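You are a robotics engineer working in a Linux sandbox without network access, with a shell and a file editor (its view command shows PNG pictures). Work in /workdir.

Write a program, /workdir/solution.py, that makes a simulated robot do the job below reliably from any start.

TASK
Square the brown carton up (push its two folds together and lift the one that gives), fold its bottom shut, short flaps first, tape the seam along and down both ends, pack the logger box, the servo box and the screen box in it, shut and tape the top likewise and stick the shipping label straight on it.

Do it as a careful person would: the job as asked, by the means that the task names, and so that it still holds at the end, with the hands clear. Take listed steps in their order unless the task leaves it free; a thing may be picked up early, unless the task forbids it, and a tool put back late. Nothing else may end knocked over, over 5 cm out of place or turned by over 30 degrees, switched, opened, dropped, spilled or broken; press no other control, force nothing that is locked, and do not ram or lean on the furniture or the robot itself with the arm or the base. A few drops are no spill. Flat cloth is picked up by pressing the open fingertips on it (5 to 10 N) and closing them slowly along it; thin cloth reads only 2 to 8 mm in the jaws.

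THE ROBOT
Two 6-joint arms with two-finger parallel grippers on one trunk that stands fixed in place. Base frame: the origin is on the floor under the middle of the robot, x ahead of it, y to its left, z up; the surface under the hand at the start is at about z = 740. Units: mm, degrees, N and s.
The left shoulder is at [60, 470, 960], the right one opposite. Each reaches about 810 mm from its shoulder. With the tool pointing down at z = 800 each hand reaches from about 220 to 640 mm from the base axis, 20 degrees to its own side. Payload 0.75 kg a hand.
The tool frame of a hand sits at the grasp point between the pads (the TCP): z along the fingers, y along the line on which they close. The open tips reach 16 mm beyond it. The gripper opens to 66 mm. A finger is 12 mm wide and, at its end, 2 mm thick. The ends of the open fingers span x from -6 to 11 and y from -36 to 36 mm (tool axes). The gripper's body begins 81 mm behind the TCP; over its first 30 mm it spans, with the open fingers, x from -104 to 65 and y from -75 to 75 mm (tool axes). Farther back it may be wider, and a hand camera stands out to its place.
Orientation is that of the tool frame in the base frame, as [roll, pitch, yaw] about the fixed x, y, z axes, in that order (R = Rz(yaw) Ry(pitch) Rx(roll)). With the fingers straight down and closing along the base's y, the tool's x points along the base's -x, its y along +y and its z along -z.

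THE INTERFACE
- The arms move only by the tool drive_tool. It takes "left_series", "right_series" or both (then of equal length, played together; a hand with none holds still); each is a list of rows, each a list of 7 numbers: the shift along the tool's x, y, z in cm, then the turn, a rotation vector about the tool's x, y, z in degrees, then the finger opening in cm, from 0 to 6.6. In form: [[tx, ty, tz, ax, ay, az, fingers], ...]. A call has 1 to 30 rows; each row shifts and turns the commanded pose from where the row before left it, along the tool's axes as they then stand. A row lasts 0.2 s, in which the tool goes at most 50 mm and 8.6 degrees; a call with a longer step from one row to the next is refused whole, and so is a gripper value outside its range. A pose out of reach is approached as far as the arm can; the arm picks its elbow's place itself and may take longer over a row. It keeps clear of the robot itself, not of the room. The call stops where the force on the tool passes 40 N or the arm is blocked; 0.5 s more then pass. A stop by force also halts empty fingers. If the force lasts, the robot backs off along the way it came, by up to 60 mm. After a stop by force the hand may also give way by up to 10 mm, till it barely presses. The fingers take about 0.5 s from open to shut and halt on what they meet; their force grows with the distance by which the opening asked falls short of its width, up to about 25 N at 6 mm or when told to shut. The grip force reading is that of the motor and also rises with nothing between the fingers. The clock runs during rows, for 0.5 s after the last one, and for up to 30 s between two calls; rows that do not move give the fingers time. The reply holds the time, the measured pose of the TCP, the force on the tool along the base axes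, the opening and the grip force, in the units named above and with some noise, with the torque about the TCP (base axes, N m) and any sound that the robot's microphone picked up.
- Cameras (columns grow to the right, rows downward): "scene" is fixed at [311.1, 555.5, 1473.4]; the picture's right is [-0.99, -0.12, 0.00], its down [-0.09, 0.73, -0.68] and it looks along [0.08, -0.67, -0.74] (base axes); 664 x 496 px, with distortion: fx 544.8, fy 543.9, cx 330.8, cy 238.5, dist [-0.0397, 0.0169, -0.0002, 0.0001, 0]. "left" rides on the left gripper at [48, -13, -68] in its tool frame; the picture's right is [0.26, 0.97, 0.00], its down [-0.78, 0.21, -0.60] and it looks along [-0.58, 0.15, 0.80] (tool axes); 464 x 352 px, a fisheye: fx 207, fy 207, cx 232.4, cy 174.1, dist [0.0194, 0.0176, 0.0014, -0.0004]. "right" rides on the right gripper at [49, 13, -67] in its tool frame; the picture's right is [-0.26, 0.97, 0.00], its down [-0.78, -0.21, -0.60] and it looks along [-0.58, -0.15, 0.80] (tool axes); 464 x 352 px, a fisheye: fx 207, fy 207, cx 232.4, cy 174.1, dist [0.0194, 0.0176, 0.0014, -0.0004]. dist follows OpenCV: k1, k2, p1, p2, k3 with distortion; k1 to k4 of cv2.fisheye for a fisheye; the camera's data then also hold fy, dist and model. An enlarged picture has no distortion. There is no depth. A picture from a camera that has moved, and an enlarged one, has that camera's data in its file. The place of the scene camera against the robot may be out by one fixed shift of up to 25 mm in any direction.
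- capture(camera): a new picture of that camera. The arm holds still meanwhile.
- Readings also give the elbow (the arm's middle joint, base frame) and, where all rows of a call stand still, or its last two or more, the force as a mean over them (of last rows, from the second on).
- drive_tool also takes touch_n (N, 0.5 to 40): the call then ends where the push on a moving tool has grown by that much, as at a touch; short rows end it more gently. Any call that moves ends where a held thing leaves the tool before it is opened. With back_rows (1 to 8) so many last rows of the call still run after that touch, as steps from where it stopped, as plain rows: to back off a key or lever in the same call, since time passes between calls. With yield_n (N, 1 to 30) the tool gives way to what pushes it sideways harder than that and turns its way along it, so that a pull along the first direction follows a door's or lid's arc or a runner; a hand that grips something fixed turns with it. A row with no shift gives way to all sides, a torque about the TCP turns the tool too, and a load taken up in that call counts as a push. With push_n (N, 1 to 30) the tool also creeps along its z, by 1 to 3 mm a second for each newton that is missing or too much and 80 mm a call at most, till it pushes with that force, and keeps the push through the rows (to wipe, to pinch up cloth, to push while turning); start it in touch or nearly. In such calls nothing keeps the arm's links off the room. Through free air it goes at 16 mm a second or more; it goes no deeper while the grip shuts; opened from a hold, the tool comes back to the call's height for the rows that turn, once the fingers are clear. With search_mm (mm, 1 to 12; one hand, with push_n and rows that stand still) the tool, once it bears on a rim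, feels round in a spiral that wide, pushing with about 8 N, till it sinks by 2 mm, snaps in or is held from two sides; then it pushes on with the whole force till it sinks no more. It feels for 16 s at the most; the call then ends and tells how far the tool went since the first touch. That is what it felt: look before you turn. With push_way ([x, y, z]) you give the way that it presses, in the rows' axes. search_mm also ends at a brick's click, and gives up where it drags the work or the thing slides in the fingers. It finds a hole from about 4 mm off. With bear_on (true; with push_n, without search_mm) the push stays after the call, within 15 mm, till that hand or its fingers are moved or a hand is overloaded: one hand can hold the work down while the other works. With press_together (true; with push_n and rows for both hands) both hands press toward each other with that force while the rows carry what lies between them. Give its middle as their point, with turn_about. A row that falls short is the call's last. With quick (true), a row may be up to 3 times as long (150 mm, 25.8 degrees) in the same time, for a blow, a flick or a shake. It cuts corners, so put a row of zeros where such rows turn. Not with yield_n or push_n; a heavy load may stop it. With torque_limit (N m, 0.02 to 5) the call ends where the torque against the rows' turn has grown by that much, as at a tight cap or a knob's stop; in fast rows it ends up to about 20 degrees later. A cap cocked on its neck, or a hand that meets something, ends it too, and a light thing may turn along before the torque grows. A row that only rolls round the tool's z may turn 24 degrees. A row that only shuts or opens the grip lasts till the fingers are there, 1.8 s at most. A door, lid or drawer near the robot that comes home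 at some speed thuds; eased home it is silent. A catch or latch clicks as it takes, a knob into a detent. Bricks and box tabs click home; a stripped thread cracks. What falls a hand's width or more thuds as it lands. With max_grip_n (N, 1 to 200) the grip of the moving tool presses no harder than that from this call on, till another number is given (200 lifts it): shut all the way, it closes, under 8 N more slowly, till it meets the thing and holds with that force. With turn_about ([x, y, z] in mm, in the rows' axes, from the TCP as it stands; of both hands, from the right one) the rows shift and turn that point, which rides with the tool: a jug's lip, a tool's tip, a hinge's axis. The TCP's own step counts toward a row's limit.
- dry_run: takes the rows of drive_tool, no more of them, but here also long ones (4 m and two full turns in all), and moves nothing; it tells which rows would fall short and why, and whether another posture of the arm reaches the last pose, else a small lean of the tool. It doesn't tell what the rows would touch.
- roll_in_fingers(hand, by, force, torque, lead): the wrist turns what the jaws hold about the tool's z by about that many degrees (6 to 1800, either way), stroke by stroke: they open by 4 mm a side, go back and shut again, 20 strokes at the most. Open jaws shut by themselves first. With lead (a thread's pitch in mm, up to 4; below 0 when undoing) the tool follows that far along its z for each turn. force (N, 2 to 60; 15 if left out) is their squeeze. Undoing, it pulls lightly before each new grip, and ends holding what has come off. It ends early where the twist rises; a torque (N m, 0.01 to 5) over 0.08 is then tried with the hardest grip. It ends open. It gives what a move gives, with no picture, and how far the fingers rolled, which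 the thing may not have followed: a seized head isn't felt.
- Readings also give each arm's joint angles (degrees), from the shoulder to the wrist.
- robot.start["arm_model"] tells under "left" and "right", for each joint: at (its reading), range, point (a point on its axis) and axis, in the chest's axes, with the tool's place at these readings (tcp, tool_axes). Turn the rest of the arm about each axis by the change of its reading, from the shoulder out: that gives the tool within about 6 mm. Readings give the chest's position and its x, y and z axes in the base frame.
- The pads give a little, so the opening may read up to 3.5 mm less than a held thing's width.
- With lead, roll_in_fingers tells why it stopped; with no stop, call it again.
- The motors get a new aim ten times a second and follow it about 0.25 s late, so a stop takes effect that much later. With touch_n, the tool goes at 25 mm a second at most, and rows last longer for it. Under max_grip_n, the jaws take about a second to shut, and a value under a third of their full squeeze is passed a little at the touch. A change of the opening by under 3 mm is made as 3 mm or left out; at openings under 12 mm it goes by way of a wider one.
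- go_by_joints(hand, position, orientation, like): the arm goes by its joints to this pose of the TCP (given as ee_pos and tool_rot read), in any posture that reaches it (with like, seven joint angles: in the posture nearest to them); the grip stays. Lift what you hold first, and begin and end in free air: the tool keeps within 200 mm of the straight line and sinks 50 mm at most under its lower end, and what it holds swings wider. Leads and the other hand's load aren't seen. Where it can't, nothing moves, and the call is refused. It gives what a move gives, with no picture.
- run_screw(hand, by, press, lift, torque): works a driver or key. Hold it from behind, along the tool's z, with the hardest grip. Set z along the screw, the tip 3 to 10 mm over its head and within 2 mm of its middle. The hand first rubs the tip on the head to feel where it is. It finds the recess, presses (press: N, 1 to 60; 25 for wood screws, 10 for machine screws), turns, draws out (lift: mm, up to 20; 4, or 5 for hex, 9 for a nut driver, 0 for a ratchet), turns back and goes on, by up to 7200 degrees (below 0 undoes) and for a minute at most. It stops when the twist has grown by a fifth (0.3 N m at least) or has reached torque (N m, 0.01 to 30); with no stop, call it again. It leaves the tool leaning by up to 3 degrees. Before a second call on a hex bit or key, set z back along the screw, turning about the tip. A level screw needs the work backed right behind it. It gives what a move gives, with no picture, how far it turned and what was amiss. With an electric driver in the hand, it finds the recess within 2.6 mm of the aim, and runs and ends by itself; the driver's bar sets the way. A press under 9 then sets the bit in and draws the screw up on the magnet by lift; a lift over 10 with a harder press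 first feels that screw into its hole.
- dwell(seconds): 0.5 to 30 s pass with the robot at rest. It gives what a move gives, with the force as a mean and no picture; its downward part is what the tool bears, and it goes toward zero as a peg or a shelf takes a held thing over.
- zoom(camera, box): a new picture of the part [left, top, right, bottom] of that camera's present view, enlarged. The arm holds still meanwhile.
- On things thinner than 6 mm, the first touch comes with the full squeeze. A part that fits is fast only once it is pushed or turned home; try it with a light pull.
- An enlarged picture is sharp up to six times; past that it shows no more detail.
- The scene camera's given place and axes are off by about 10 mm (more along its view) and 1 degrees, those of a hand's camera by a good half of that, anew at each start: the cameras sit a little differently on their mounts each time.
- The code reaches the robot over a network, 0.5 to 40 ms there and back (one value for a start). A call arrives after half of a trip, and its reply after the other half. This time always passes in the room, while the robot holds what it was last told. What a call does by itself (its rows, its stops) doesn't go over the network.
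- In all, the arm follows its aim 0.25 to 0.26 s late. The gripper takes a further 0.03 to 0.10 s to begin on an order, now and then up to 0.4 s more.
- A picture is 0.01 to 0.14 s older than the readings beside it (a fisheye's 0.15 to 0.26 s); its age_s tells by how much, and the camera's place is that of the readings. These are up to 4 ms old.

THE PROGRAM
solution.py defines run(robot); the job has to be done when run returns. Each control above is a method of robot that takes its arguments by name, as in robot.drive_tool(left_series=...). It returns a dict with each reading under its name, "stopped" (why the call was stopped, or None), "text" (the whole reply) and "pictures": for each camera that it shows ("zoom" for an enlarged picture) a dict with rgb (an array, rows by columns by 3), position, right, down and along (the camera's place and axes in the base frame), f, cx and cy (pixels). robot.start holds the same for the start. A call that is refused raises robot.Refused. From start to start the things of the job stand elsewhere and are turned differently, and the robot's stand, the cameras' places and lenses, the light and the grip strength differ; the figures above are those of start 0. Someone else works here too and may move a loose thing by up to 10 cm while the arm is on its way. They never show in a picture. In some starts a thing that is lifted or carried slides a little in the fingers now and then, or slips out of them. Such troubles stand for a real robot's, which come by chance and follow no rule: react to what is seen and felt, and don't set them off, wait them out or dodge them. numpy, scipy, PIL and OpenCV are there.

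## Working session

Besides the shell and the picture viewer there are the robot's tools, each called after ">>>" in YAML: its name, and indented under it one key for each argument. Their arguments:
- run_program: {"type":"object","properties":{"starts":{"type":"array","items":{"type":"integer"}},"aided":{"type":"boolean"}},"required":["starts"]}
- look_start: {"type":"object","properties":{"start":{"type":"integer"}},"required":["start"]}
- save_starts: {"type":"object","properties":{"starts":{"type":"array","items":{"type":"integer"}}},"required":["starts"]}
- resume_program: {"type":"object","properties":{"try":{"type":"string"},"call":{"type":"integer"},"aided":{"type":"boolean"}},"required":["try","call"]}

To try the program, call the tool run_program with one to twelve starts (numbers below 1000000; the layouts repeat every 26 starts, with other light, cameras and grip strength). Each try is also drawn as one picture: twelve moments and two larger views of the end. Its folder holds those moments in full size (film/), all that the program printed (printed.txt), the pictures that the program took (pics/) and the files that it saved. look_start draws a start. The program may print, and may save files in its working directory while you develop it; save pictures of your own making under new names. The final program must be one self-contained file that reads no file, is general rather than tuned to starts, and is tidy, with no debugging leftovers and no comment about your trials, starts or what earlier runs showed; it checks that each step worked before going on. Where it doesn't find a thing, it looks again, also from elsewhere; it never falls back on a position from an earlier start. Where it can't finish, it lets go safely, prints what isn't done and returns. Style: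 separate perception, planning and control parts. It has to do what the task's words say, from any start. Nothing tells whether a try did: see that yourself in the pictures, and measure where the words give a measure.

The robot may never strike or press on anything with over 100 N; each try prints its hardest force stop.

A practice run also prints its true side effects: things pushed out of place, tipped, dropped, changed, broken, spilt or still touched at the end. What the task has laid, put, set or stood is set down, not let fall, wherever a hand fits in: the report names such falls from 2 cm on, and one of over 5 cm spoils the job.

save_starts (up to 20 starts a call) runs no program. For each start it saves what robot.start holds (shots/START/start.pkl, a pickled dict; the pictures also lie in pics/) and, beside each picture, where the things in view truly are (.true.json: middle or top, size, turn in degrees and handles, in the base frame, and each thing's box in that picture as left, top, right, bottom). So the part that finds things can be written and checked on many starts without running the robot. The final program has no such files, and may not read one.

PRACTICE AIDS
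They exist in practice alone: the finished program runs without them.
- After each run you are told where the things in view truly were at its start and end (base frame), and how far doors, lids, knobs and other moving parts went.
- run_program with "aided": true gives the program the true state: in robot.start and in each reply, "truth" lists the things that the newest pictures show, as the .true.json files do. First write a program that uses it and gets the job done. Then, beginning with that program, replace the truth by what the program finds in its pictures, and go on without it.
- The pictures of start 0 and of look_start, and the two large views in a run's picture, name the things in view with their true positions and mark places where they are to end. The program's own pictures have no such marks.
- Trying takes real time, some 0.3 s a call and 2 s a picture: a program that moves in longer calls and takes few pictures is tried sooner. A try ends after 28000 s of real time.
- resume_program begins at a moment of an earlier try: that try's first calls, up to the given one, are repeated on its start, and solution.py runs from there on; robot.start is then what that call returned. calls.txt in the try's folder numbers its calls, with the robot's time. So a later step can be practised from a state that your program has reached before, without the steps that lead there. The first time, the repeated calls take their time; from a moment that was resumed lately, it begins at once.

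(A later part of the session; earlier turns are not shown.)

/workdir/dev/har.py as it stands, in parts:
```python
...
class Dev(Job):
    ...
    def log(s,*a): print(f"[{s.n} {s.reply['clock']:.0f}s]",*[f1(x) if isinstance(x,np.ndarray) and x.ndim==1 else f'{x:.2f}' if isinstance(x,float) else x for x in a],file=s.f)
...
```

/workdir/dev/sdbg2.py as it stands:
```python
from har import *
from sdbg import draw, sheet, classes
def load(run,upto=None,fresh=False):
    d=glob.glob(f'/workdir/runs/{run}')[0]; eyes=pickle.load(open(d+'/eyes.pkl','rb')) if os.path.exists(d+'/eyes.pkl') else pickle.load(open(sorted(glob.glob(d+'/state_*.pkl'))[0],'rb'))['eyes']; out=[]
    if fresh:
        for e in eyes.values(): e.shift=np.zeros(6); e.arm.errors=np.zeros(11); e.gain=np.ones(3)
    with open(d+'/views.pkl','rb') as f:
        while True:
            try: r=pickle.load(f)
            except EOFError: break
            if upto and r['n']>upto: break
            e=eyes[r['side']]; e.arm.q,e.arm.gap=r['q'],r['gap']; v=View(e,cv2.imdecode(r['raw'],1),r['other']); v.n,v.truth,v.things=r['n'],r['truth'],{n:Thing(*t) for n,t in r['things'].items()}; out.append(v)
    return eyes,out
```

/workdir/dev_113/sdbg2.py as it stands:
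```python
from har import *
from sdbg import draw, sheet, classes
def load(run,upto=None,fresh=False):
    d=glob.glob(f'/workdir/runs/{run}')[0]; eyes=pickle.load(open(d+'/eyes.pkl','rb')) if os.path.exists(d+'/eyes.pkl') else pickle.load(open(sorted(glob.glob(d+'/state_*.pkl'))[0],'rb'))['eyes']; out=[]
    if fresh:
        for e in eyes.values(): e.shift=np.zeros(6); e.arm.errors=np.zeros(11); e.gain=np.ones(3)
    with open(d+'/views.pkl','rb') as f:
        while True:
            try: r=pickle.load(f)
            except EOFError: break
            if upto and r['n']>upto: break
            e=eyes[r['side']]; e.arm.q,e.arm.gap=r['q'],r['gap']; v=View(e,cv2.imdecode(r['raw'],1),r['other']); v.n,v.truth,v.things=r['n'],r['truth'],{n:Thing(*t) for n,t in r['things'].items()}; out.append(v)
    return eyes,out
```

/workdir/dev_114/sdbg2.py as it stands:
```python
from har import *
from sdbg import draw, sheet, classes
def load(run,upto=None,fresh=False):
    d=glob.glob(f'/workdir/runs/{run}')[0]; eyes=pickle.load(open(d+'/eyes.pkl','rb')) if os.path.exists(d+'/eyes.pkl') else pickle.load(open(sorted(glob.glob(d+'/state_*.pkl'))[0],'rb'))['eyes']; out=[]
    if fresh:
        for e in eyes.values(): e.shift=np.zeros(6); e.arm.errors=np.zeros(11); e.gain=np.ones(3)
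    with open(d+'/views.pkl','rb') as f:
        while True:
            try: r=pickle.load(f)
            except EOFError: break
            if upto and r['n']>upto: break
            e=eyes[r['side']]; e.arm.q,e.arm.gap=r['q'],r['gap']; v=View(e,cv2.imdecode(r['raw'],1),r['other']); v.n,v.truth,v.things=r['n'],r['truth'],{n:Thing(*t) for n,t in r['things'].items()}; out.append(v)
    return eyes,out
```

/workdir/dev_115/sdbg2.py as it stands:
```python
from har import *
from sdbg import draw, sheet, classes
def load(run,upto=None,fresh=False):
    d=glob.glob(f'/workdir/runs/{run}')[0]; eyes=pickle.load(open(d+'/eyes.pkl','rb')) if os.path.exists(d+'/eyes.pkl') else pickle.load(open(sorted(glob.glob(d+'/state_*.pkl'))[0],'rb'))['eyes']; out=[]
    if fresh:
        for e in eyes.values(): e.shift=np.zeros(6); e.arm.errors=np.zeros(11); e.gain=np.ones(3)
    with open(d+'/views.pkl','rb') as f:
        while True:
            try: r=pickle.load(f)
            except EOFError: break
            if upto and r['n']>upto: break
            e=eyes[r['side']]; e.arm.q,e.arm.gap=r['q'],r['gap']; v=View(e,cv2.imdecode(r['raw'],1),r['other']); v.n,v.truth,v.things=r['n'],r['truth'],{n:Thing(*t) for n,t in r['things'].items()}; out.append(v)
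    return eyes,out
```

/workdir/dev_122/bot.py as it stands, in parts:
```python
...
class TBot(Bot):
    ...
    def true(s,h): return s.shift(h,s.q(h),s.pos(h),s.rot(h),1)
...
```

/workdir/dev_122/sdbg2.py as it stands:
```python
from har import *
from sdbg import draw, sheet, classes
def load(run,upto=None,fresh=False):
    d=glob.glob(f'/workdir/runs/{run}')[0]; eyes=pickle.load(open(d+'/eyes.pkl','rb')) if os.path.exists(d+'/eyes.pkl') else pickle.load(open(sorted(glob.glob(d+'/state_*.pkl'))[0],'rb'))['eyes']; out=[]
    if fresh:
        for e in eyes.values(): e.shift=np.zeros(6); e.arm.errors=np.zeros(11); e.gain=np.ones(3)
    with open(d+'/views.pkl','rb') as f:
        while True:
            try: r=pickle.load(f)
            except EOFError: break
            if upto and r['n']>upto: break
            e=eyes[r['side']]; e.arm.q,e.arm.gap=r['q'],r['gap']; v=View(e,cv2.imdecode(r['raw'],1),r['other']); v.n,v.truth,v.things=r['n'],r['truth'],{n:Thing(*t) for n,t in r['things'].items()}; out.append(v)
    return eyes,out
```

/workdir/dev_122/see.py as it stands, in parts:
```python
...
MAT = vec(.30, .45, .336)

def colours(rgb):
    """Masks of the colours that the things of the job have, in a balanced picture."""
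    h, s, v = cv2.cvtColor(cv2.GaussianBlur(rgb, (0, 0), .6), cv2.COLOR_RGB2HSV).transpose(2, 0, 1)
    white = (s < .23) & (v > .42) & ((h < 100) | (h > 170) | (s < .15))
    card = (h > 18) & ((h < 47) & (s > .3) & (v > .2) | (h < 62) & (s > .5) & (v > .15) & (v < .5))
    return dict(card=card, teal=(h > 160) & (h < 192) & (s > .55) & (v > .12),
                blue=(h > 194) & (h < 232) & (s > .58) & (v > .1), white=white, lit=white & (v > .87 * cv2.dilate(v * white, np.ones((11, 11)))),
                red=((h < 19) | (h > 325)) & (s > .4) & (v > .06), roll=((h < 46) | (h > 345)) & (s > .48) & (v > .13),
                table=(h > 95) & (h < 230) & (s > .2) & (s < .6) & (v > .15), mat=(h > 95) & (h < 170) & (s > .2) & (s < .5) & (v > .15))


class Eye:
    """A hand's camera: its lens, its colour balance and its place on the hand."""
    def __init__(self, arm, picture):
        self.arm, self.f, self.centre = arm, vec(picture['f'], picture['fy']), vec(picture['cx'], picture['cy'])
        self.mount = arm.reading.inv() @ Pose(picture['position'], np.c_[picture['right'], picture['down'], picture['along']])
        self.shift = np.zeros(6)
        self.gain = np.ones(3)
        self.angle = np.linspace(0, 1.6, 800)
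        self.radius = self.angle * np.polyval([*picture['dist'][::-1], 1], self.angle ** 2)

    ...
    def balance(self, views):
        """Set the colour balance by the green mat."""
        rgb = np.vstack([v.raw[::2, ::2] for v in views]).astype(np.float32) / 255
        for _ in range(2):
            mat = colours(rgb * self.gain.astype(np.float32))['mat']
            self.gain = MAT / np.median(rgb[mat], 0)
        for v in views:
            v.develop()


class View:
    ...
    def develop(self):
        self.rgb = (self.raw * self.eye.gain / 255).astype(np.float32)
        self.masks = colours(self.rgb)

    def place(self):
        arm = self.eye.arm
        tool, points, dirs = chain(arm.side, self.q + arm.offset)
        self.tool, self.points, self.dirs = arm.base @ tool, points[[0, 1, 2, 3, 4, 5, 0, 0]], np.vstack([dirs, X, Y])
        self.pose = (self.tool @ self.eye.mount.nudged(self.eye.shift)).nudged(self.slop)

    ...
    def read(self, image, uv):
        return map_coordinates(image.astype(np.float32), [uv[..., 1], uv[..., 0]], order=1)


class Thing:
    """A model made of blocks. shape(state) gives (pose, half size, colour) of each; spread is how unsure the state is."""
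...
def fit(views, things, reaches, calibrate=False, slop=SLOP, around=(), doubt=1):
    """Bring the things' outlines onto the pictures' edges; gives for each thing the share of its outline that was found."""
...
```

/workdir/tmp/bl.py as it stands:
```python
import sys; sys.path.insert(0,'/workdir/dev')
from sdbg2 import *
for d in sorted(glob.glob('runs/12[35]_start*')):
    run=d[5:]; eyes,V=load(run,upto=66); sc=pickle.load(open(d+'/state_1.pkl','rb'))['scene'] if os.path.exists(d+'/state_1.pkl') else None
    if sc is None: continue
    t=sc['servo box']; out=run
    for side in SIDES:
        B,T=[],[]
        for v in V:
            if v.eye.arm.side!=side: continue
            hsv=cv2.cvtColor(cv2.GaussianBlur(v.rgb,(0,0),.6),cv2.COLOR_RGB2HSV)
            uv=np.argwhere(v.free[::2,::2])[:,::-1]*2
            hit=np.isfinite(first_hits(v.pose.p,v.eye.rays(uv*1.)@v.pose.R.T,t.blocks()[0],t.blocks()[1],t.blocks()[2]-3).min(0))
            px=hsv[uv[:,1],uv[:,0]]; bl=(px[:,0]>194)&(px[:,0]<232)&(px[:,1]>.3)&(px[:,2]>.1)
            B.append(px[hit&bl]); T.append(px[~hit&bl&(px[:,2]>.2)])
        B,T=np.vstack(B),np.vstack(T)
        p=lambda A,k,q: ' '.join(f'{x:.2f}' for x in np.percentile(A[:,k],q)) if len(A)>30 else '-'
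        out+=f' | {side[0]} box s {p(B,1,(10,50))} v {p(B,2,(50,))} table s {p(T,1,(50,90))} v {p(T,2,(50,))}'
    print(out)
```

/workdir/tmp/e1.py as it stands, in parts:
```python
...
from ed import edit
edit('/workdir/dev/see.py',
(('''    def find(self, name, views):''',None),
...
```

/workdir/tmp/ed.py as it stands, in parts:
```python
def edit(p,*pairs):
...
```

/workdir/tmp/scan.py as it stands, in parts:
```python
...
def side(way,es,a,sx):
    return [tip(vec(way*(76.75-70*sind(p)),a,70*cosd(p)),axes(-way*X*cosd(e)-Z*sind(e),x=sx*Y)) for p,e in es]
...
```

```bash
cd /workdir && sed -n 640,915p dev/job2.py
```

```text
        self.move({'left': None}, push={'left': (-20 * Z, RAIL)}, wait=1, relax=False)

    def holds_gun(self):
        return self.gun and 15 < self['right'].gap < 40

    def gun_place(self):
        return stand(self.scene['tape gun'].state, TABLE + 29)

    def take_gun(self):
        arm = self['right']
        for _ in range(3):
            tilt, skew = plan_gun(self.gun_place(), [*ROOM, *self.scene.blocks('tape gun')])
            self.log('gun grasp', tilt, skew) #dbg
            self.enter('right', [self.gun_place() @ gun_grasp(tilt, skew) + Z * z for z in (110, 0)], 44, bends=[90])
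            if self.still_there('tape gun', 'right', doubt=.3):
                break
            self.locate('tape gun', ['right'])
        self.gun_home = self.gun_home or self.gun_place()
        self.gun_grasp, grasp = gun_grasp(tilt, skew), self.gun_place() @ gun_grasp(tilt, skew)
        self.move({'right': grasp + Z * 45})
        self.trim('right')
        self.move({'right': grasp}, speed=50)
        self.trim('right')
        self.fingers(8, most=14, right=0)
        self.show('gripped', 'right'); self.log(arm.squeeze) #dbg
        if not 18 < arm.gap < 28:
            raise Failed('the fingers miss the tape gun')
        self.gun, self.swing = gun_grasp(54).inv(), 54 - tilt
        arm.load = (.33, self.gun.at(25, -5, 0))
        self.move({'right': [self.hanging(self.gun_place(), self.swing) + Z * z for z in (0, 15)]}, speed=40)
        self.fingers(3, most=200, right=0)
        self.log(arm.squeeze) #dbg
        self.move({'right': grasp + Z * 200}, speed=100)
        self.see_gun()

    def hanging(self, place, angle):
        """The hand over the gun's place when the gun, with its nose on the table, has swung by that angle."""
        return place @ (self.gun_grasp + 190 * vec(1 - cosd(angle), 0, sind(angle)))

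    def see_gun(self):
        """Measure how the gun sits in the fingers."""
        arm, view = self['right'], self.look('right')
        view.free = view.field
        gun = Thing(partial(held_gun_shape, view.tool, self.gun), np.zeros(6), (6, 1, 6, 3, 10, 5))
        share = fit([view], [gun], (40, 30, 20, 12, 8, 5, 3, 2), slop=SLOP / 100)[0]
        self.log('  gun', gun.state, 'share', share, 'gap', arm.gap) #dbg
        if share < .4 or not 18 < arm.gap < 28:
            raise Failed('the tape gun is not in the hand')
        self.gun = Pose().nudged(gun.state) @ self.gun
        self.held['right'] = [(*self.gun.at(point), radius) for point, radius in (((38, 9, 0), 60), (ROLLER, 28), ((-135, -17, 0), 25))]
        self.peek() #dbg

    def roll(self, top, *steps, force=0 * Z, speed=50):
        """Lead the gun's roller through (along, height, pitch), pressing with a force given in the opening's axes."""
        arm = self['right']
        if not self.move({'right': [top @ rolling(*step) @ self.gun.inv() for step in steps]},
                         push={'right': (top.R @ force, self.gun.at(ROLLER))}, speed=speed, relax=not force.any()):
            raise Failed('the tape gun is stopped')
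        self.log('roll', vec(*steps[-1]), force, 'e', arm.error[:3] @ top.R, arm.error[3:] @ top.R, 'F', arm.force @ top.R, 'M', arm.moment @ arm.pose.R * 10, 'gap', arm.gap) #dbg

    def hover(self, top, *step):
        """Bring the roller exactly to a place in free air."""
        self.see_gun()
        self.roll(top, step)
        self.trim('right')

    def press_wall(self, top, a, z, pitch, extra=0):
        """Press the roller on an end wall, as hard as the fingers bear; the wrist's torque tells the force."""
        arm, inward, push = self['right'], -np.sign(a) * Y, WALL_FORCE + 1 + extra
        twist = lambda: arm.moment @ arm.pose.R[:, 2] * 1000 / self.gun.at(ROLLER)[0]
        free = twist()
        self.roll(top, (a, z, pitch), speed=30)
        for _ in range(4):
            self.roll(top, (a, z, pitch), (a, z, pitch), force=inward * push)
            missing = min(WALL_FORCE - abs(twist() - free), 10.5 + extra - push)
            self.log('missing', missing) #dbg
            if missing < .7 or arm.gap > 23.2:
                break
            push += min(missing, 3)
        return inward * push

    def start_tape(self, top, leg):
        """Roll up the far end, and again with more force unless tape is heard to come off the roll."""
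        for extra in (0, 1.5, 3):
            self.roll(top, (140, -leg, 84), speed=100)
            self.hover(top, 133, -leg, 84)
            self.roll(top, (125, -3, 84), force=self.press_wall(top, 125, -leg, 84, extra))
            sticks = 'rip' in self.reply['text']
            self.peek() #dbg
            self.roll(top, (132, -3, 84), (132, -3, 84))
            if sticks:
                return
        raise Failed('the tape does not take hold')

    def land_roller(self, top):
        """Set the roller on the far end of the seam, and farther in if it slips off the edge."""
        for a in (104, 92):
            self.roll(top, (a + 28, 26, 79))
            self.hover(top, a, 24, 79)
            self.roll(top, (a, 13.3, 79), (a, 13.3, 79), force=-16 * Z, speed=20)
            _, along, height = top.local((self['right'].pose @ self.gun).at(ROLLER))
            self.log('landed', along, height) #dbg
            if height > 6 and along < a + 6:
                return
        raise Failed('the roller misses the seam')

    def tape(self, leg):
        """Roll tape up the far end, along the seam and down the near end, while the left hand keeps the carton down."""
        left, top = self['left'], self.opening()
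        way = [(162, 20, 78), (140, -leg, 84), (-110, 15, 79), (-130, -leg, 32)]
        self.enter('right', [top @ rolling(*step) @ self.gun.inv() for step in way], bends=[90])
        self.start_tape(top, leg)
        self.land_roller(top)
        self.roll(top, (45, 13.3, 79), force=-16 * Z)
        self.peek() #dbg
        left.ease()
        self.move({'left': top @ weight(-45, -50, 25)}, speed=50)
        self.move({'left': [top @ weight(-165, -50, 30), top @ weight(-165, 40, 30)]}, speed=120)
        self.roll(top, (-100, 13.3, 79), force=-16 * Z)
        self.weigh_down(top, 40)
        self.see_gun()
        self.roll(top, (-112, 13.3, 79), force=-16 * Z, speed=25)
        self.peek() #dbg
        self.roll(top, (-108, 24, 79), (-108, 24, 79), (-134, 20, 55), (-136, 5, 32))
        self.hover(top, -133, -4, 32)
        force = self.press_wall(top, -125, -4, 32)
        self.peek() #dbg
        self.roll(top, (-125, 10 - leg, 32), force=force)
        self.peek() #dbg
        for pitch in (46, 52, 58, 64):
            self.roll(top, (-125, 10 - leg, pitch), force=force * .7)
            if 'snap' in self.reply['text']:
                break
        self.roll(top, (-128, 10 - leg, 50), (-145, 15 - leg, 48), (-150, 70, 55), speed=100)
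        left.ease()
        self.move({'left': top @ weight(-45, 40, 70)}, speed=100)
        self.park('left')

    def tape_holds(self):
        top = self.opening()
        way, far = atand(top.R[1, 1], top.R[0, 1]), top.at(0, 113, -20)
        views = self.look_from('right', far, way + 134, 250, 32, -25) or self.look_from('right', far, way + 120, 280, 50, -25)
        views += self.look_from('left', top.at(0, -60, -10), way - 15, 320, 45) + self.look_from('left', top.p, way - 60, 300, 55)
        placed = self.scene.track('carton', views, WIDE, doubt=.3)
        seen = taped(views, self.opening())
        self.log('tape', ''.join('?#.'[int(k)] for k in seen[::5]), len(views), self.scene['carton'].share) #dbg
        near, seam, far = seen[25:48], seen[60:-60], seen[-48:-25]
        return placed and min(near.mean(), seam.mean()) > .6 and np.mean(far < 0) < .2 and np.sum(seam < 0) < 13

    def return_gun(self):
        arm, descent = self['right'], lambda place: [place @ self.gun_grasp + Z * z for z in (200, 0)]
        home = max((self.gun_place().toward(self.gun_home, share) for share in (1, .5, 0)),
                   key=lambda place: min(10, posture('right', descent(place), bends=[90])[0]))
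        hanging = partial(self.hanging, home)
        self.enter('right', descent(home), bends=[90])
        if self.holds_gun():
            self.move({'right': hanging(self.swing) + Z * 15}, speed=100)
            self.trim('right')
        if self.holds_gun():
            self.move({'right': [hanging(self.swing * k / 2) for k in (2, 1, 0)]}, speed=40)
        arm.load, self.held['right'], self.gun = (0, Z), (), None
        self.move({'right': None})
        self.fingers(right=44)
        self.move({'right': hanging(0) + Z * max(130, arm.goal.p[2] - hanging(0).p[2])}, speed=100)
        self.scene['tape gun'].state = flat(home)
        if not self.scene.track('tape gun', [self.look('right')], WIDE):
            self.locate('tape gun')
        self.compare('tape gun') #dbg

    def pack(self, name):
        plan = lambda: not self.fallen(name) and plan_packing(name, self.box(name), self.opening(), self.scene.blocks(name, 'carton'))
        self.carry(desk(self.opening().p[2]), 2.5)
        for _ in range(4):
            if not (way := plan()):
                self.stage(lambda n: n == name and not plan(), WORK)
                continue
            placed = self.carry_box(name, way)
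            if self.in_carton(name, way) or (placed and not self.scene.find(name, self.look_over())):
                self.scene.known.discard(name)
                return
            self.locate(name)
        raise Failed(f'the {name} does not go into the carton')

    def in_carton(self, name, way):
        """Whether the hand sees the box where it was to be put."""
        box = lying_box(name, flat(way.end), way.end.p[2] - way.size[2] / 2)
        share = fit([self.look(way.side)], [box], (10, 6, 4, 3, 2), around=[self.scene['carton']], doubt=.5)[0]
        self.log('  in carton', box.state - flat(way.end), share); self.compare(name); self.flaps() #dbg
        return share > .3

    def take_label(self):
        self.park('left')
        self.locate('label', ['right'])
        self.compare('label') #dbg
        end = stand(self.scene['label'].state, TABLE + 75) @ Pose(-40 * X)
        skew = plan_label(end, [*ROOM, *self.scene.blocks('label')])
        grasp = lambda back=0, z=0: end @ label_grasp(skew, 13, back, z)
        self.log('skew', skew) #dbg
        self.enter('right', [grasp(30, 60), grasp(), grasp(0, 100)], 24)
        self.move({'right': grasp(30)})
        self.trim('right')
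        self.move({'right': grasp()}, speed=40)
        self.trim('right')
        self.fingers(5, right=0)
        self.label = label_grasp(skew).inv()
        self.move({'right': [grasp(0, 12), grasp(20, 60), grasp(40, 110)]}, speed=60)

    def see_label(self, frame):
        """Shift, turn and droop of the label against this frame, as the left hand sees them together with the carton; or None."""
        for way in (-70, -40):
            views = self.look_from('left', frame.at(40, 0, -10), way, 260, 52)
            label = Thing(partial(loose_label_shape, frame), (0, 0, 0, 10, 5), (5, 5, 6, 15, 10))
            self.scene.track('carton', views, doubt=.1)
            share = fit(views, [label], WIDE, slop=SLOP / 100)[0]
            self.log('  label', label.state, 'share', share) #dbg
            if share > SURE:
                return label.state

    def dab(self, x, a):
        """Press a point of the label with the left fingertips."""
        left, top = self['left'], self.opening()
        left.ease()
        if left.pose.p[2] < top.p[2] + 30:
            self.move({'left': left.goal + Z * 15}, speed=60)
        self.move({'left': top @ dabbing(x, a, 12)}, speed=80)
        self.trim('left', tries=1)
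        self.move({'left': top @ dabbing(x, a)}, push={'left': (-9 * Z, TIP)}, speed=30, wait=3, relax=False)

    def lay_label(self):
        """Lay the label's free end on the carton, press it there and let go of the other."""
        self.locate_carton()
        self.carry(bench(self.opening().p[2]))
        if not self.label:
            self.take_label()
        lay = lambda *step: self.opening() @ laying(*step) @ self.label.inv()
        way = [(-32, 50, 10), (-34, 38, 12), (-38, 22, 20), (-41, 10, 25)]
        self.held['right'] = [(*self.label.at(45, 0, -10), 55)]
        self.enter('right', [lay(-32, 90, 10)] + [lay(*step) for step in way])
        self.held['right'] = ()
        self.move({'right': lay(-32, 60, 10)}, speed=40)
        self.trim('right')
        seen = self.see_label(self['right'].pose @ self.label)
        self.label = None if seen is None else self.label @ stand(seen, 0)
        if not self.label:
            raise Failed('the label is not in the hand')
        for step in way:
            self.move({'right': lay(*step)}, speed=40)
            self.trim('right', tries=1)
        self.enter('left', [self.opening() @ dabbing(0, a, z) for a, z in ((50, 80), (38, 0), (-38, 0))], 0)
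        self.dab(0, 38)
        self.dab(0, 8)
        self.move({'right': lay(-41, 12, 25)}, grip={'right': 10}, wait=3)
        self.move({'right': [lay(-64, 12, 25), lay(-70, 30, 25)]}, speed=30)
        self.move({'right': lay(-80, 100, 25)}, speed=80)
        self.label = None

    def press_label(self):
        """Press the label down all over, and see that it lies flat and straight."""
        top = self.opening()
        self.park('right')
        if self['left'].pose.p[2] > top.p[2] + 30:
            self.enter('left', [top @ dabbing(0, a, z) for a, z in ((0, 80), (38, 0), (-38, 0))], 0)
        for x, a in ((0, -38), (-26, -45), (26, -45), (26, 0), (26, 45), (-26, 45), (-26, 0)):
            self.dab(x, a)
        self.ease('left')
        self.move({'left': [self['left'].goal + Z * 15, top @ dabbing(-60, 0, 110)]})
        seen = self.see_label(top @ laying(-40, 0, 0))
        self.label_truth(top) #dbg
        if seen is None or np.abs(seen[2:]).max() > 8:
            raise Failed('the label does not lie flat and straight')
        self.park('left', aside=500)


def run(robot):
    undone = Job(robot).work()
    print('Not done: ' + '; '.join(undone) if undone else 'The carton is packed, taped and labelled.')
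```

```bash
cd /workdir && cat tmp/ed.py; grep -n "servo" runs/125_start2093/log.txt | head -20 | cut -c1-170; cat > tmp/bl2.py <<'E'
import sys; sys.path.insert(0,'/workdir/dev')
from sdbg2 import *
eyes,V=load('125_start2093')
W=[v for v in V if v.n in (195,636)]
rows=[]
for v in W:
    hsv=cv2.cvtColor(cv2.GaussianBlur(v.rgb,(0,0),.6),cv2.COLOR_RGB2HSV)
    h,s,val=hsv.transpose(2,0,1)
    ims=[(np.clip(v.rgb,0,1)*255).astype(np.uint8)]
    for t in (.58,.67,.72):
        m=(h>194)&(h<232)&(s>t)&(val>.1); ims.append(np.dstack([m*255]*3).astype(np.uint8))
    rows.append(np.hstack(ims))
cv2.imwrite('tmp/m.png',np.vstack(rows)[...,::-1])
print([ (v.n,v.eye.arm.side) for v in W])
E
python tmp/bl2.py
```

```text
def edit(p,*pairs):
    s=open(p).read()
    for a,b in pairs:
        if isinstance(a,tuple):
            i=s.index(a[0]); j=s.index(a[1],i) if a[1] else len(s); s=s[:i]+b+s[j:]
        else:
            assert s.count(a)==1,(s.count(a),a); s=s.replace(a,b)
    open(p,'w').write(s)
7:[66 75s]   see servo box [610.8 56.0 143.8] share 0.73 
51:[170 231s] stage servo box left [520.0 520.0 757.0] off -5.46 h 110.00 room 13.69 tilt 40.00 4
53:[175 239s]   see servo box [611.2 55.5 143.3] share 0.98 
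57:[195 266s]   see servo box [520.0 519.8 6.5] share 0.47 
205:[631 920s] ===== packing the servo box
207:[636 925s]   see servo box [518.2 519.2 6.2] share 0.29 
209:[638 926s]   see servo box [518.2 519.2 6.2] share 0.29 
210:[661 948s] RETRY the servo box is not to be found
215:[689 984s]   see servo box [518.2 519.2 6.2] share 0.31 
217:[691 985s]   see servo box [518.2 519.2 6.2] share 0.31 
218:[714 1006s] RETRY the servo box is not to be found
223:[742 1042s]   see servo box [518.2 519.2 6.2] share 0.27 
225:[744 1043s]   see servo box [518.2 519.2 6.2] share 0.27 
226:[767 1064s] RETRY the servo box is not to be found
231:[795 1100s]   see servo box [518.2 519.2 6.2] share 0.26 
233:[797 1102s]   see servo box [518.2 519.2 6.2] share 0.26 
234:[820 1123s] RETRY the servo box is not to be found
235:[820 1123s] FAILED packing the servo box: the servo box is not to be found
[(195, 'left'), (636, 'left')]
```

View /workdir/tmp/m.png

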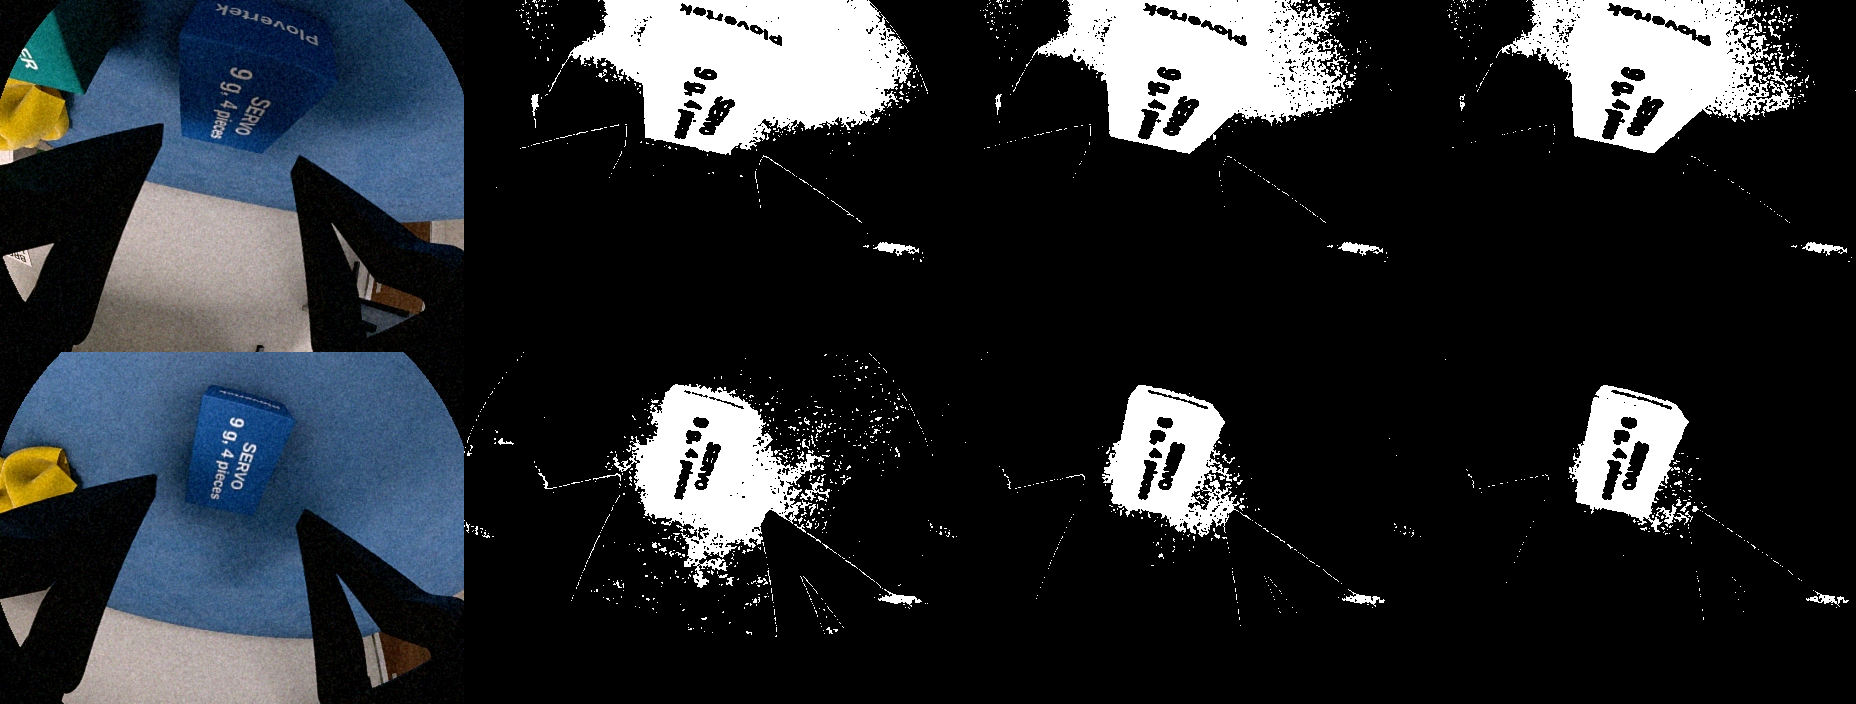

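```bash
cd /workdir && timeout 500 python tmp/bl.py 2>&1 | sed 's/_start/ /' | cut -c1-150; cat > tmp/bl3.py <<'E'
import json,glob
for k in range(26):
    for f in glob.glob(f'shots/{k}/pics/*scene*.true.json')+glob.glob(f'shots/{k}/*scene*.true.json'):
        d=json.load(open(f)); d=d if isinstance(d,list) else d.get('things',d)
        for t in d:
            if 'servo' in str(t.get('name','')): print(k,[round(x) for x in (t.get('middle') or t.get('top'))],end='; ')
E
python tmp/bl3.py; grep -n "def plan_staging" -A32 dev/ways.py
```

```text
123 1040 | l box s 0.49 0.76 v 0.32 table s 0.42 0.47 v 0.51 | r box s 0.55 0.75 v 0.50 table s 0.37 0.42 v 0.61
123 1041 | l box s 0.46 0.72 v 0.42 table s 0.42 0.45 v 0.52 | r box s 0.46 0.76 v 0.31 table s 0.40 0.42 v 0.55
123 1042 | l box s 0.51 0.67 v 0.49 table s 0.40 0.45 v 0.47 | r box s 0.44 0.63 v 0.47 table s 0.37 0.39 v 0.54
123 1043 | l box s 0.49 0.68 v 0.45 table s 0.40 0.44 v 0.50 | r box s 0.35 0.60 v 0.52 table s 0.37 0.39 v 0.59
123 1044 | l box s 0.48 0.74 v 0.46 table s 0.41 0.45 v 0.52 | r box s 0.43 0.80 v 0.35 table s 0.37 0.41 v 0.59
123 1045 | l box s 0.46 0.69 v 0.46 table s 0.42 0.45 v 0.49 | r box s 0.46 0.77 v 0.30 table s 0.40 0.42 v 0.56
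123 1046 | l box s 0.49 0.70 v 0.32 table s 0.41 0.44 v 0.52 | r box s 0.43 0.69 v 0.51 table s 0.39 0.42 v 0.55
123 1047 | l box s 0.49 0.71 v 0.39 table s 0.42 0.46 v 0.48 | r box s 0.39 0.68 v 0.32 table s 0.40 0.44 v 0.50
123 1048 | l box s 0.46 0.60 v 0.48 table s 0.42 0.45 v 0.49 | r box s 0.46 0.85 v 0.24 table s 0.41 0.43 v 0.53
123 1051 | l box s 0.46 0.66 v 0.55 table s 0.43 0.47 v 0.56 | r box s 0.44 0.72 v 0.29 table s 0.41 0.44 v 0.59
123 1052 | l box s 0.50 0.74 v 0.38 table s 0.43 0.49 v 0.50 | r box s 0.48 0.80 v 0.31 table s 0.41 0.44 v 0.54
123 1054 | l box s 0.47 0.74 v 0.41 table s 0.43 0.47 v 0.48 | r box s 0.51 0.75 v 0.30 table s 0.40 0.43 v 0.54
125 2091 | l box s 0.47 0.60 v 0.53 table s 0.40 0.43 v 0.50 | r box s 0.45 0.74 v 0.30 table s 0.38 0.40 v 0.55
125 2093 | l box s 0.50 0.84 v 0.44 table s 0.50 0.57 v 0.54 | r box s 0.47 0.79 v 0.32 table s 0.42 0.44 v 0.56
125 2095 | l box s 0.49 0.73 v 0.42 table s 0.43 0.47 v 0.54 | r box s 0.44 0.72 v 0.38 table s 0.41 0.44 v 0.61
125 2096 | l box s 0.47 0.63 v 0.47 table s 0.42 0.46 v 0.52 | r box s 0.45 0.70 v 0.32 table s 0.39 0.42 v 0.51
125 2097 | l box s 0.45 0.72 v 0.44 table s 0.43 0.45 v 0.55 | r box s 0.47 0.78 v 0.29 table s 0.41 0.44 v 0.61
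125 2098 | l box s 0.49 0.70 v 0.47 table s 0.40 0.43 v 0.54 | r box s 0.40 0.59 v 0.42 table s 0.37 0.40 v 0.59
125 2099 | l box s 0.45 0.72 v 0.49 table s 0.43 0.48 v 0.51 | r box s 0.45 0.74 v 0.40 table s 0.42 0.44 v 0.58
125 2101 | l box s 0.55 0.77 v 0.37 table s 0.40 0.44 v 0.61 | r box s 0.46 0.72 v 0.56 table s 0.37 0.64 v 0.67
125 2102 | l box s 0.46 0.70 v 0.53 table s 0.43 0.47 v 0.51 | r box s 0.43 0.59 v 0.58 table s 0.39 0.42 v 0.58
125 2103 | l box s 0.50 0.77 v 0.45 table s 0.44 0.49 v 0.50 | r box s 0.47 0.75 v 0.50 table s 0.41 0.45 v 0.55
125 2104 | l box s 0.45 0.67 v 0.45 table s 0.40 0.44 v 0.48 | r box s 0.58 0.83 v 0.25 table s 0.37 0.40 v 0.51
125 2105 | l box s 0.50 0.72 v 0.40 table s 0.42 0.45 v 0.51 | r box s 0.49 0.74 v 0.35 table s 0.39 0.42 v 0.57
134:def plan_staging(name, box, blocks, carton, reserved, bare):
135-    """A way for a box to a bare spot outside the reserved blocks from which it can be packed, or None."""
136-    size, around = BOXES[name][0], [*blocks, *carton]
137-    aside = leeway(name, box, around)
138-
139-    @cache
140-    def spots(side):
141-        found = []
142-        for x, y in product(range(280, 620, 30), range(-380, 600, 30)):
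143-            reach = norm(vec(x, y) - shoulder(side)[:2])
144-            spot = stand((x, y, bearing(side, vec(x, y, 0))), TABLE + size[2] / 2)
145-            points = footprint(name, spot)
146-            if 250 < reach < 610 and clearance(points, reserved) > 5 and clearance(points, around) > 28 and bare(points):
147-                found.append((norm(spot.p - box.p) + 5 * max(0, reach - 490) - 2 * min(50, clearance(points, [*blocks, *reserved])), spot))
148-        return list(islice((spot for _, spot in sorted(found, key=lambda f: f[0]) if plan_packing(name, spot, desk(833), blocks)), 6))
149-
150-    grasps = [g for g in box_grasps(size, box, around) if abs(g[3].p[0]) < BALANCED][:24]
151-    ways = (Transfer(side, size, grasp, start, spot, TABLE + height, aside) for _, side, start, grasp in grasps
152-            for spot in spots(side) for height in (35, 65, 110, 200))
153-    return next((w for w in ways if w.clear(around)), None)
154-
155-
156-def plan_drawing(name, box, blocks, bare):
157-    """A short, low way that brings a box nearer, for one that can be taken by its end alone; or None."""
158-    size, aside = BOXES[name][0], leeway(name, box, blocks)
159-    for _, side, start, grasp in box_grasps(size, box, blocks)[:12]:
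160-        places = (box.p - turn(Z * (bearing(side, box.p) + off))[:, 0] * far for far in (140, 110, 80, 55) for off in (0, 20, -20, 40, -40))
161-        for end in (stand((*p[:2], bearing(side, p)), TABLE + size[2] / 2) for p in places):
162-            if abs(grasp.p[0]) >= BALANCED and clearance(points := footprint(name, end), blocks) > 16 and bare(points, 20):
163-                if (way := Transfer(side, size, grasp, start, end, TABLE + 35, aside)).clear(blocks):
164-                    return way
165-
166-Traceback (most recent call last):
  File "/workdir/tmp/bl3.py", line 6, in <module>
    if 'servo' in str(t.get('name','')): print(k,[round(x) for x in (t.get('middle') or t.get('top'))],end='; ')
                                                                     ^^^^^^^^^^^^^^^^^^^^^^^^^^^^^^^
TypeError: 'NoneType' object is not iterable
```

```bash
cd /workdir && python - <<'E'
import sys; sys.path.insert(0,'tmp')
from ed import edit
edit('dev/see.py',
('''def colours(rgb):
    """Masks of the colours that the things of the job have, in a balanced picture."""
    h, s, v = cv2.cvtColor(cv2.GaussianBlur(rgb, (0, 0), .6), cv2.COLOR_RGB2HSV).transpose(2, 0, 1)
''','''def hsv(rgb):
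    return cv2.cvtColor(cv2.GaussianBlur(rgb, (0, 0), .6), cv2.COLOR_RGB2HSV).transpose(2, 0, 1)


def colours(rgb, vivid=.58):
    """Masks of the colours that the things of the job have, in a balanced picture; vivid parts the blue box from the blue table."""
    h, s, v = hsv(rgb)
'''),
("(h < 232) & (s > .58)","(h < 232) & (s > vivid)"),
("(s > .2) & (s < .6) & (v > .15), mat","(s > .2) & (s < vivid + .02) & (v > .15), mat"),
("        self.gain = np.ones(3)\n","        self.gain, self.vivid = np.ones(3), .58\n"),
('''"""Set the colour balance by the green mat."""''','''"""Set the colour balance by the green mat, and what counts as vivid by the blue table."""'''),
('''            self.gain = MAT / np.median(rgb[mat], 0)
''','''            self.gain = MAT / np.median(rgb[mat], 0)
        h, s, v = hsv(rgb * self.gain.astype(np.float32))
        table = s[(h > 194) & (h < 232) & (s > .3) & (v > .3)]
        self.vivid = np.clip(1.43 * np.median(table), .54, .75) if table.size > 3000 else .58
'''),
("self.masks = colours(self.rgb)","self.masks = colours(self.rgb, self.eye.vivid)"))
E
cat > tmp/bl4.py <<'E'
import sys; sys.path.insert(0,'/workdir/dev')
from sdbg2 import *
from multiprocessing import Pool
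import re
Eye.vivid=.58
def one(d):
    run=d[5:]; eyes,V=load(run); out=run[4:]
    ns={int(m) for m in re.findall(r'\[(\d+) \d+s\]   see servo box',open(d+'/log.txt').read())}
    W=[v for v in V if v.n in ns and v.n>70 and 'servo box' in v.things]
    def shares():
        r=[]
        for v in W:
            v.develop(); v.slop=np.zeros(6); v.place(); t=v.things['servo box']; t=Thing(t.shape,t.state,t.spread,t.level)
            r.append(fit([v],[t],(6,4,3,2))[0])
        return r
    a=shares()
    for e in eyes.values(): e.balance([v for v in V if v.eye is e and v.n<=66])
    b=shares()
    return out+' '+' '.join(f'{e.vivid:.2f}' for e in eyes.values())+' | '+' '.join(f'{v.eye.arm.side[0]}{x*100:.0f}>{y*100:.0f}' for v,x,y in zip(W,a,b))
for r in Pool(4).imap(one,sorted(glob.glob('runs/12[35]_start*'))): print(r[5:130])
E
nproc; timeout 550 python tmp/bl4.py
```

```text
2
1040 0.59 0.55 | r90>90 r93>91
1041 0.60 0.57 | l100>100 l93>93
1042 0.57 0.54 | l78>79 l87>85 l83>83
1043 0.57 0.54 | l79>79 l80>79 l92>91 l100>100
1044 0.59 0.54 | l100>100 l57>70 l79>82 l100>100
1045 0.59 0.57 | l100>100 l80>88 l99>99 l98>93
1046 0.58 0.57 | r86>86 r96>96
1047 0.60 0.58 | l96>98 l98>98 l96>96 l67>67 l78>78 l72>79 l78>80
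1048 0.60 0.58 | l79>69 l76>78 l91>93 l88>86
1051 0.62 0.59 | l87>76 l94>97 l92>98 l98>98
1052 0.62 0.59 | l100>100 l56>58 l79>95 l98>98
1054 0.61 0.57 | l48>72 l0>0 l0>0 l83>88 l100>100
2091 0.57 0.54 | l70>66 l72>85 l96>96 l98>100
2093 0.70 0.60 | l98>98 l47>61 l29>64 l29>73 l31>70 l23>70 l27>70 l25>69 l26>68 l27>71
2095 0.62 0.59 | l88>90 l91>91 l88>88 l0>0 l99>99 l85>89 l77>84 l100>100
2096 0.60 0.58 | l96>91 l64>75 l68>74 l87>87
2097 0.61 0.59 | l92>90 l100>100
2098 0.57 0.54 | l94>95 l88>84 l92>92 l98>98
2099 0.61 0.59 | l73>84 l100>100
2101 0.58 0.56 | r93>93 r96>96 r96>93
2102 0.61 0.56 | l94>93 l65>74 l82>88 l100>100
2103 0.63 0.60 | r100>100 r100>100 r99>99 r83>83
2104 0.57 0.54 | l100>100 l88>87
2105 0.59 0.57 | l100>100 l74>78 l86>89 l96>96
```

```bash
cd /workdir && for s in 2095 2102; do echo "== $s"; grep -B14 -A6 RETRY runs/125_start$s/log.txt | grep -v -E "enter |SAVED" | sed 's/ c\[[^]]*\] fw\[[^]]*\]//; s/ vz[-0-9.]*//; s/ top [-0-9 ]*$//; s/\.0\b//g; s/ [0-9]*s\]/]/' | cut -c1-170; done; for s in 2093 2098; do echo "== $s"; grep -B3 -A3 -i "STOP" runs/125_start$s/log.txt | grep -v -E "enter |SAVED" | sed 's/ c\[[^]]*\] fw\[[^]]*\]//; s/ vz[-0-9.]*//; s/ top [-0-9 ]*$//; s/\.0\b//g; s/ [0-9]*s\]/]/' | cut -c1-170 | head -40; done
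```

```text
== 2095
[490]   see carton [354.3 -55.8 -102.9 87.3 49.4 80 0.3 81.6] share 0.87 
[498] pinned | L [314 -12 919] e[1 0 -0 -1 -0 0] F[6 -7 11] g0 | R [417 -143 1010] e[0 -0 -1 -0 -0 -0] F[3 2 -0] g36
[510] both | L [316 -11 919] e[3 2 -0 -1 -1 1] F[4 -2 12] g0 | R [431 -72 923] e[-1 1 -1 -0 -1 -1] F[9 6 20] g36
[518] left only | L [297 -92 949] e[2 1 -0 -0 1 1] F[3 -3 20] g66 | R [413 -163 1053] e[1 -2 -1 0 0 -0] F[8 7 3] g36
[522]   see carton [355.7 -54.2 -102.4 86.9 90.1 90 90 90.1] share 0.81 
[522] gun grasp 43 0
[527]   see tape gun [448.2 -445.2 10.5] share 0.89 
[535] gripped | R [407 -470 763] e[-3 -1 -2 -0 0 -0] F[-2 1 5] g22
[535] 13.30
[536] STOP drive_tool stopped in row 8 (right hand): the held thing left the tool
[538] 20.10
[541]   gun [-3.4 0.2 -8.4 2.7 1.5 3.1] share 0.09 gap 0.00
[541] RETRY the tape gun is not in the hand
[561]   see carton [355.7 -54.2 -102.4 86.9 90.1 90 90 90.1] share 0.81 
[561] overlaid 860.50 [355.7 -63.8 -102.4 86.9 55.3 90 90 90.1]
[567]   see carton [355.4 -61.2 -102.9 87.7 52.6 90 89 90.5] share 0.80 
[576] tape ..................................................................... 3 0.86
== 2102
[290] pressed | R [347 -33 767] e[-0 -2 4 -0 0 -0] F[-10 -13 19] g50
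[291] dragged | R [294 13 767] e[2 2 4 0 -0 -0] F[-1 -15 12] g50
[291]    shift [-56 42 0]
[298]   see carton [331 83.4 -111.6 2.6] share 0.80 
[298] left []
[298] slide True 22.00
[298] grips [-122.7 30 12.9] [0.7 0 -0.7] [271.7 32.7 20] [0.8 0.5 -0.3]
[307]   see carton [330.2 83.1 -111.4 2.6] share 0.74 
[315] beside | L [404 192 754] e[-1 -0 1 -0 -0 0] F[10 -1 -4] g0 | R [260 -186 760] e[0 1 0 0 -0 -0] F[4 4 -3] g0
[317] clamped | L [400 185 754] e[-2 -1 1 -0 0 -0] F[3 6 -2] g0 | R [262 -181 761] e[0 1 1 0 -0 -0] F[0 -3 -3] g0
[318] carried | L [347 192 766] e[-7 -11 5 -1 -0 -2] F[3 -1 -3] g0 | R [351 -180 771] e[-6 12 3 1 -0 1] F[-5 -2 -0] g0
[327]   see carton [330.1 82.2 -111.2 2.6] share 0.81 
[327] RETRY the flat carton does not come to the middle
[345]   see carton [330.1 82.2 -111.2 2.6] share 0.81 
[345] overlaid 746.00 [330.1 82.2 -111.2 2.6]
[351]   see carton [329.6 82.4 -111.2 2.6] share 0.77 
[351] left []
[351] slide True 22.00
[351] grips [-122.7 30 12.9] [0.7 0 -0.7] [271.7 32.7 20] [0.8 0.5 -0.3]
== 2093
[132]   see carton [378 -199.5 -96 2.5] share 0.93 
[134] pressed | R [368 -275 767] e[-2 -1 4 -0 0 1] F[-6 -5 28] g50
[135] STOP drive_tool stopped in row 4 (right hand): force at 41 N 
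[135]   at | L [301 397 1000] e[2 -1 0 -0 -0 -0] F[-1 0 -1] g0 | R [370 -269 767] e[0 5 4 -0 1 1] F[8 8 -1] g50
[135]   q [14.7 -19 121.3 4.9 78.1 13.6] [32.1 25.8 115.9 2.3 39 0.3]
[135] dragged | R [370 -269 767] e[0 0 0 0 0 0] F[8 8 -1] g50
== 2098
[237]   see carton [324.3 78.7 -90.5 2.5] share 0.92 
[239] tip on table 1.25 0.04
[252] STOP drive_tool stopped in row 1 (left hand): force at 41 N 
[252]   at | L [314 206 752] e[0 7 3 -0 0 -0] F[-1 4 1] g0 | R [315 -187 757] e[4 -15 -2 -1 -0 -3] F[-5 -3 1] g0
[252]   q [23.8 33.1 133.4 102.2 44.1 -75.6] [31.4 30.6 135 105.9 35.1 -70.3]
[258] pushed -43 | L [314 207 752] e[1 10 -0 -0 -0 -0] F[-8 24 23] g0 | R [315 -182 757] e[4 -32 -2 -3 0 -4] F[12 -20 -13] g0
```

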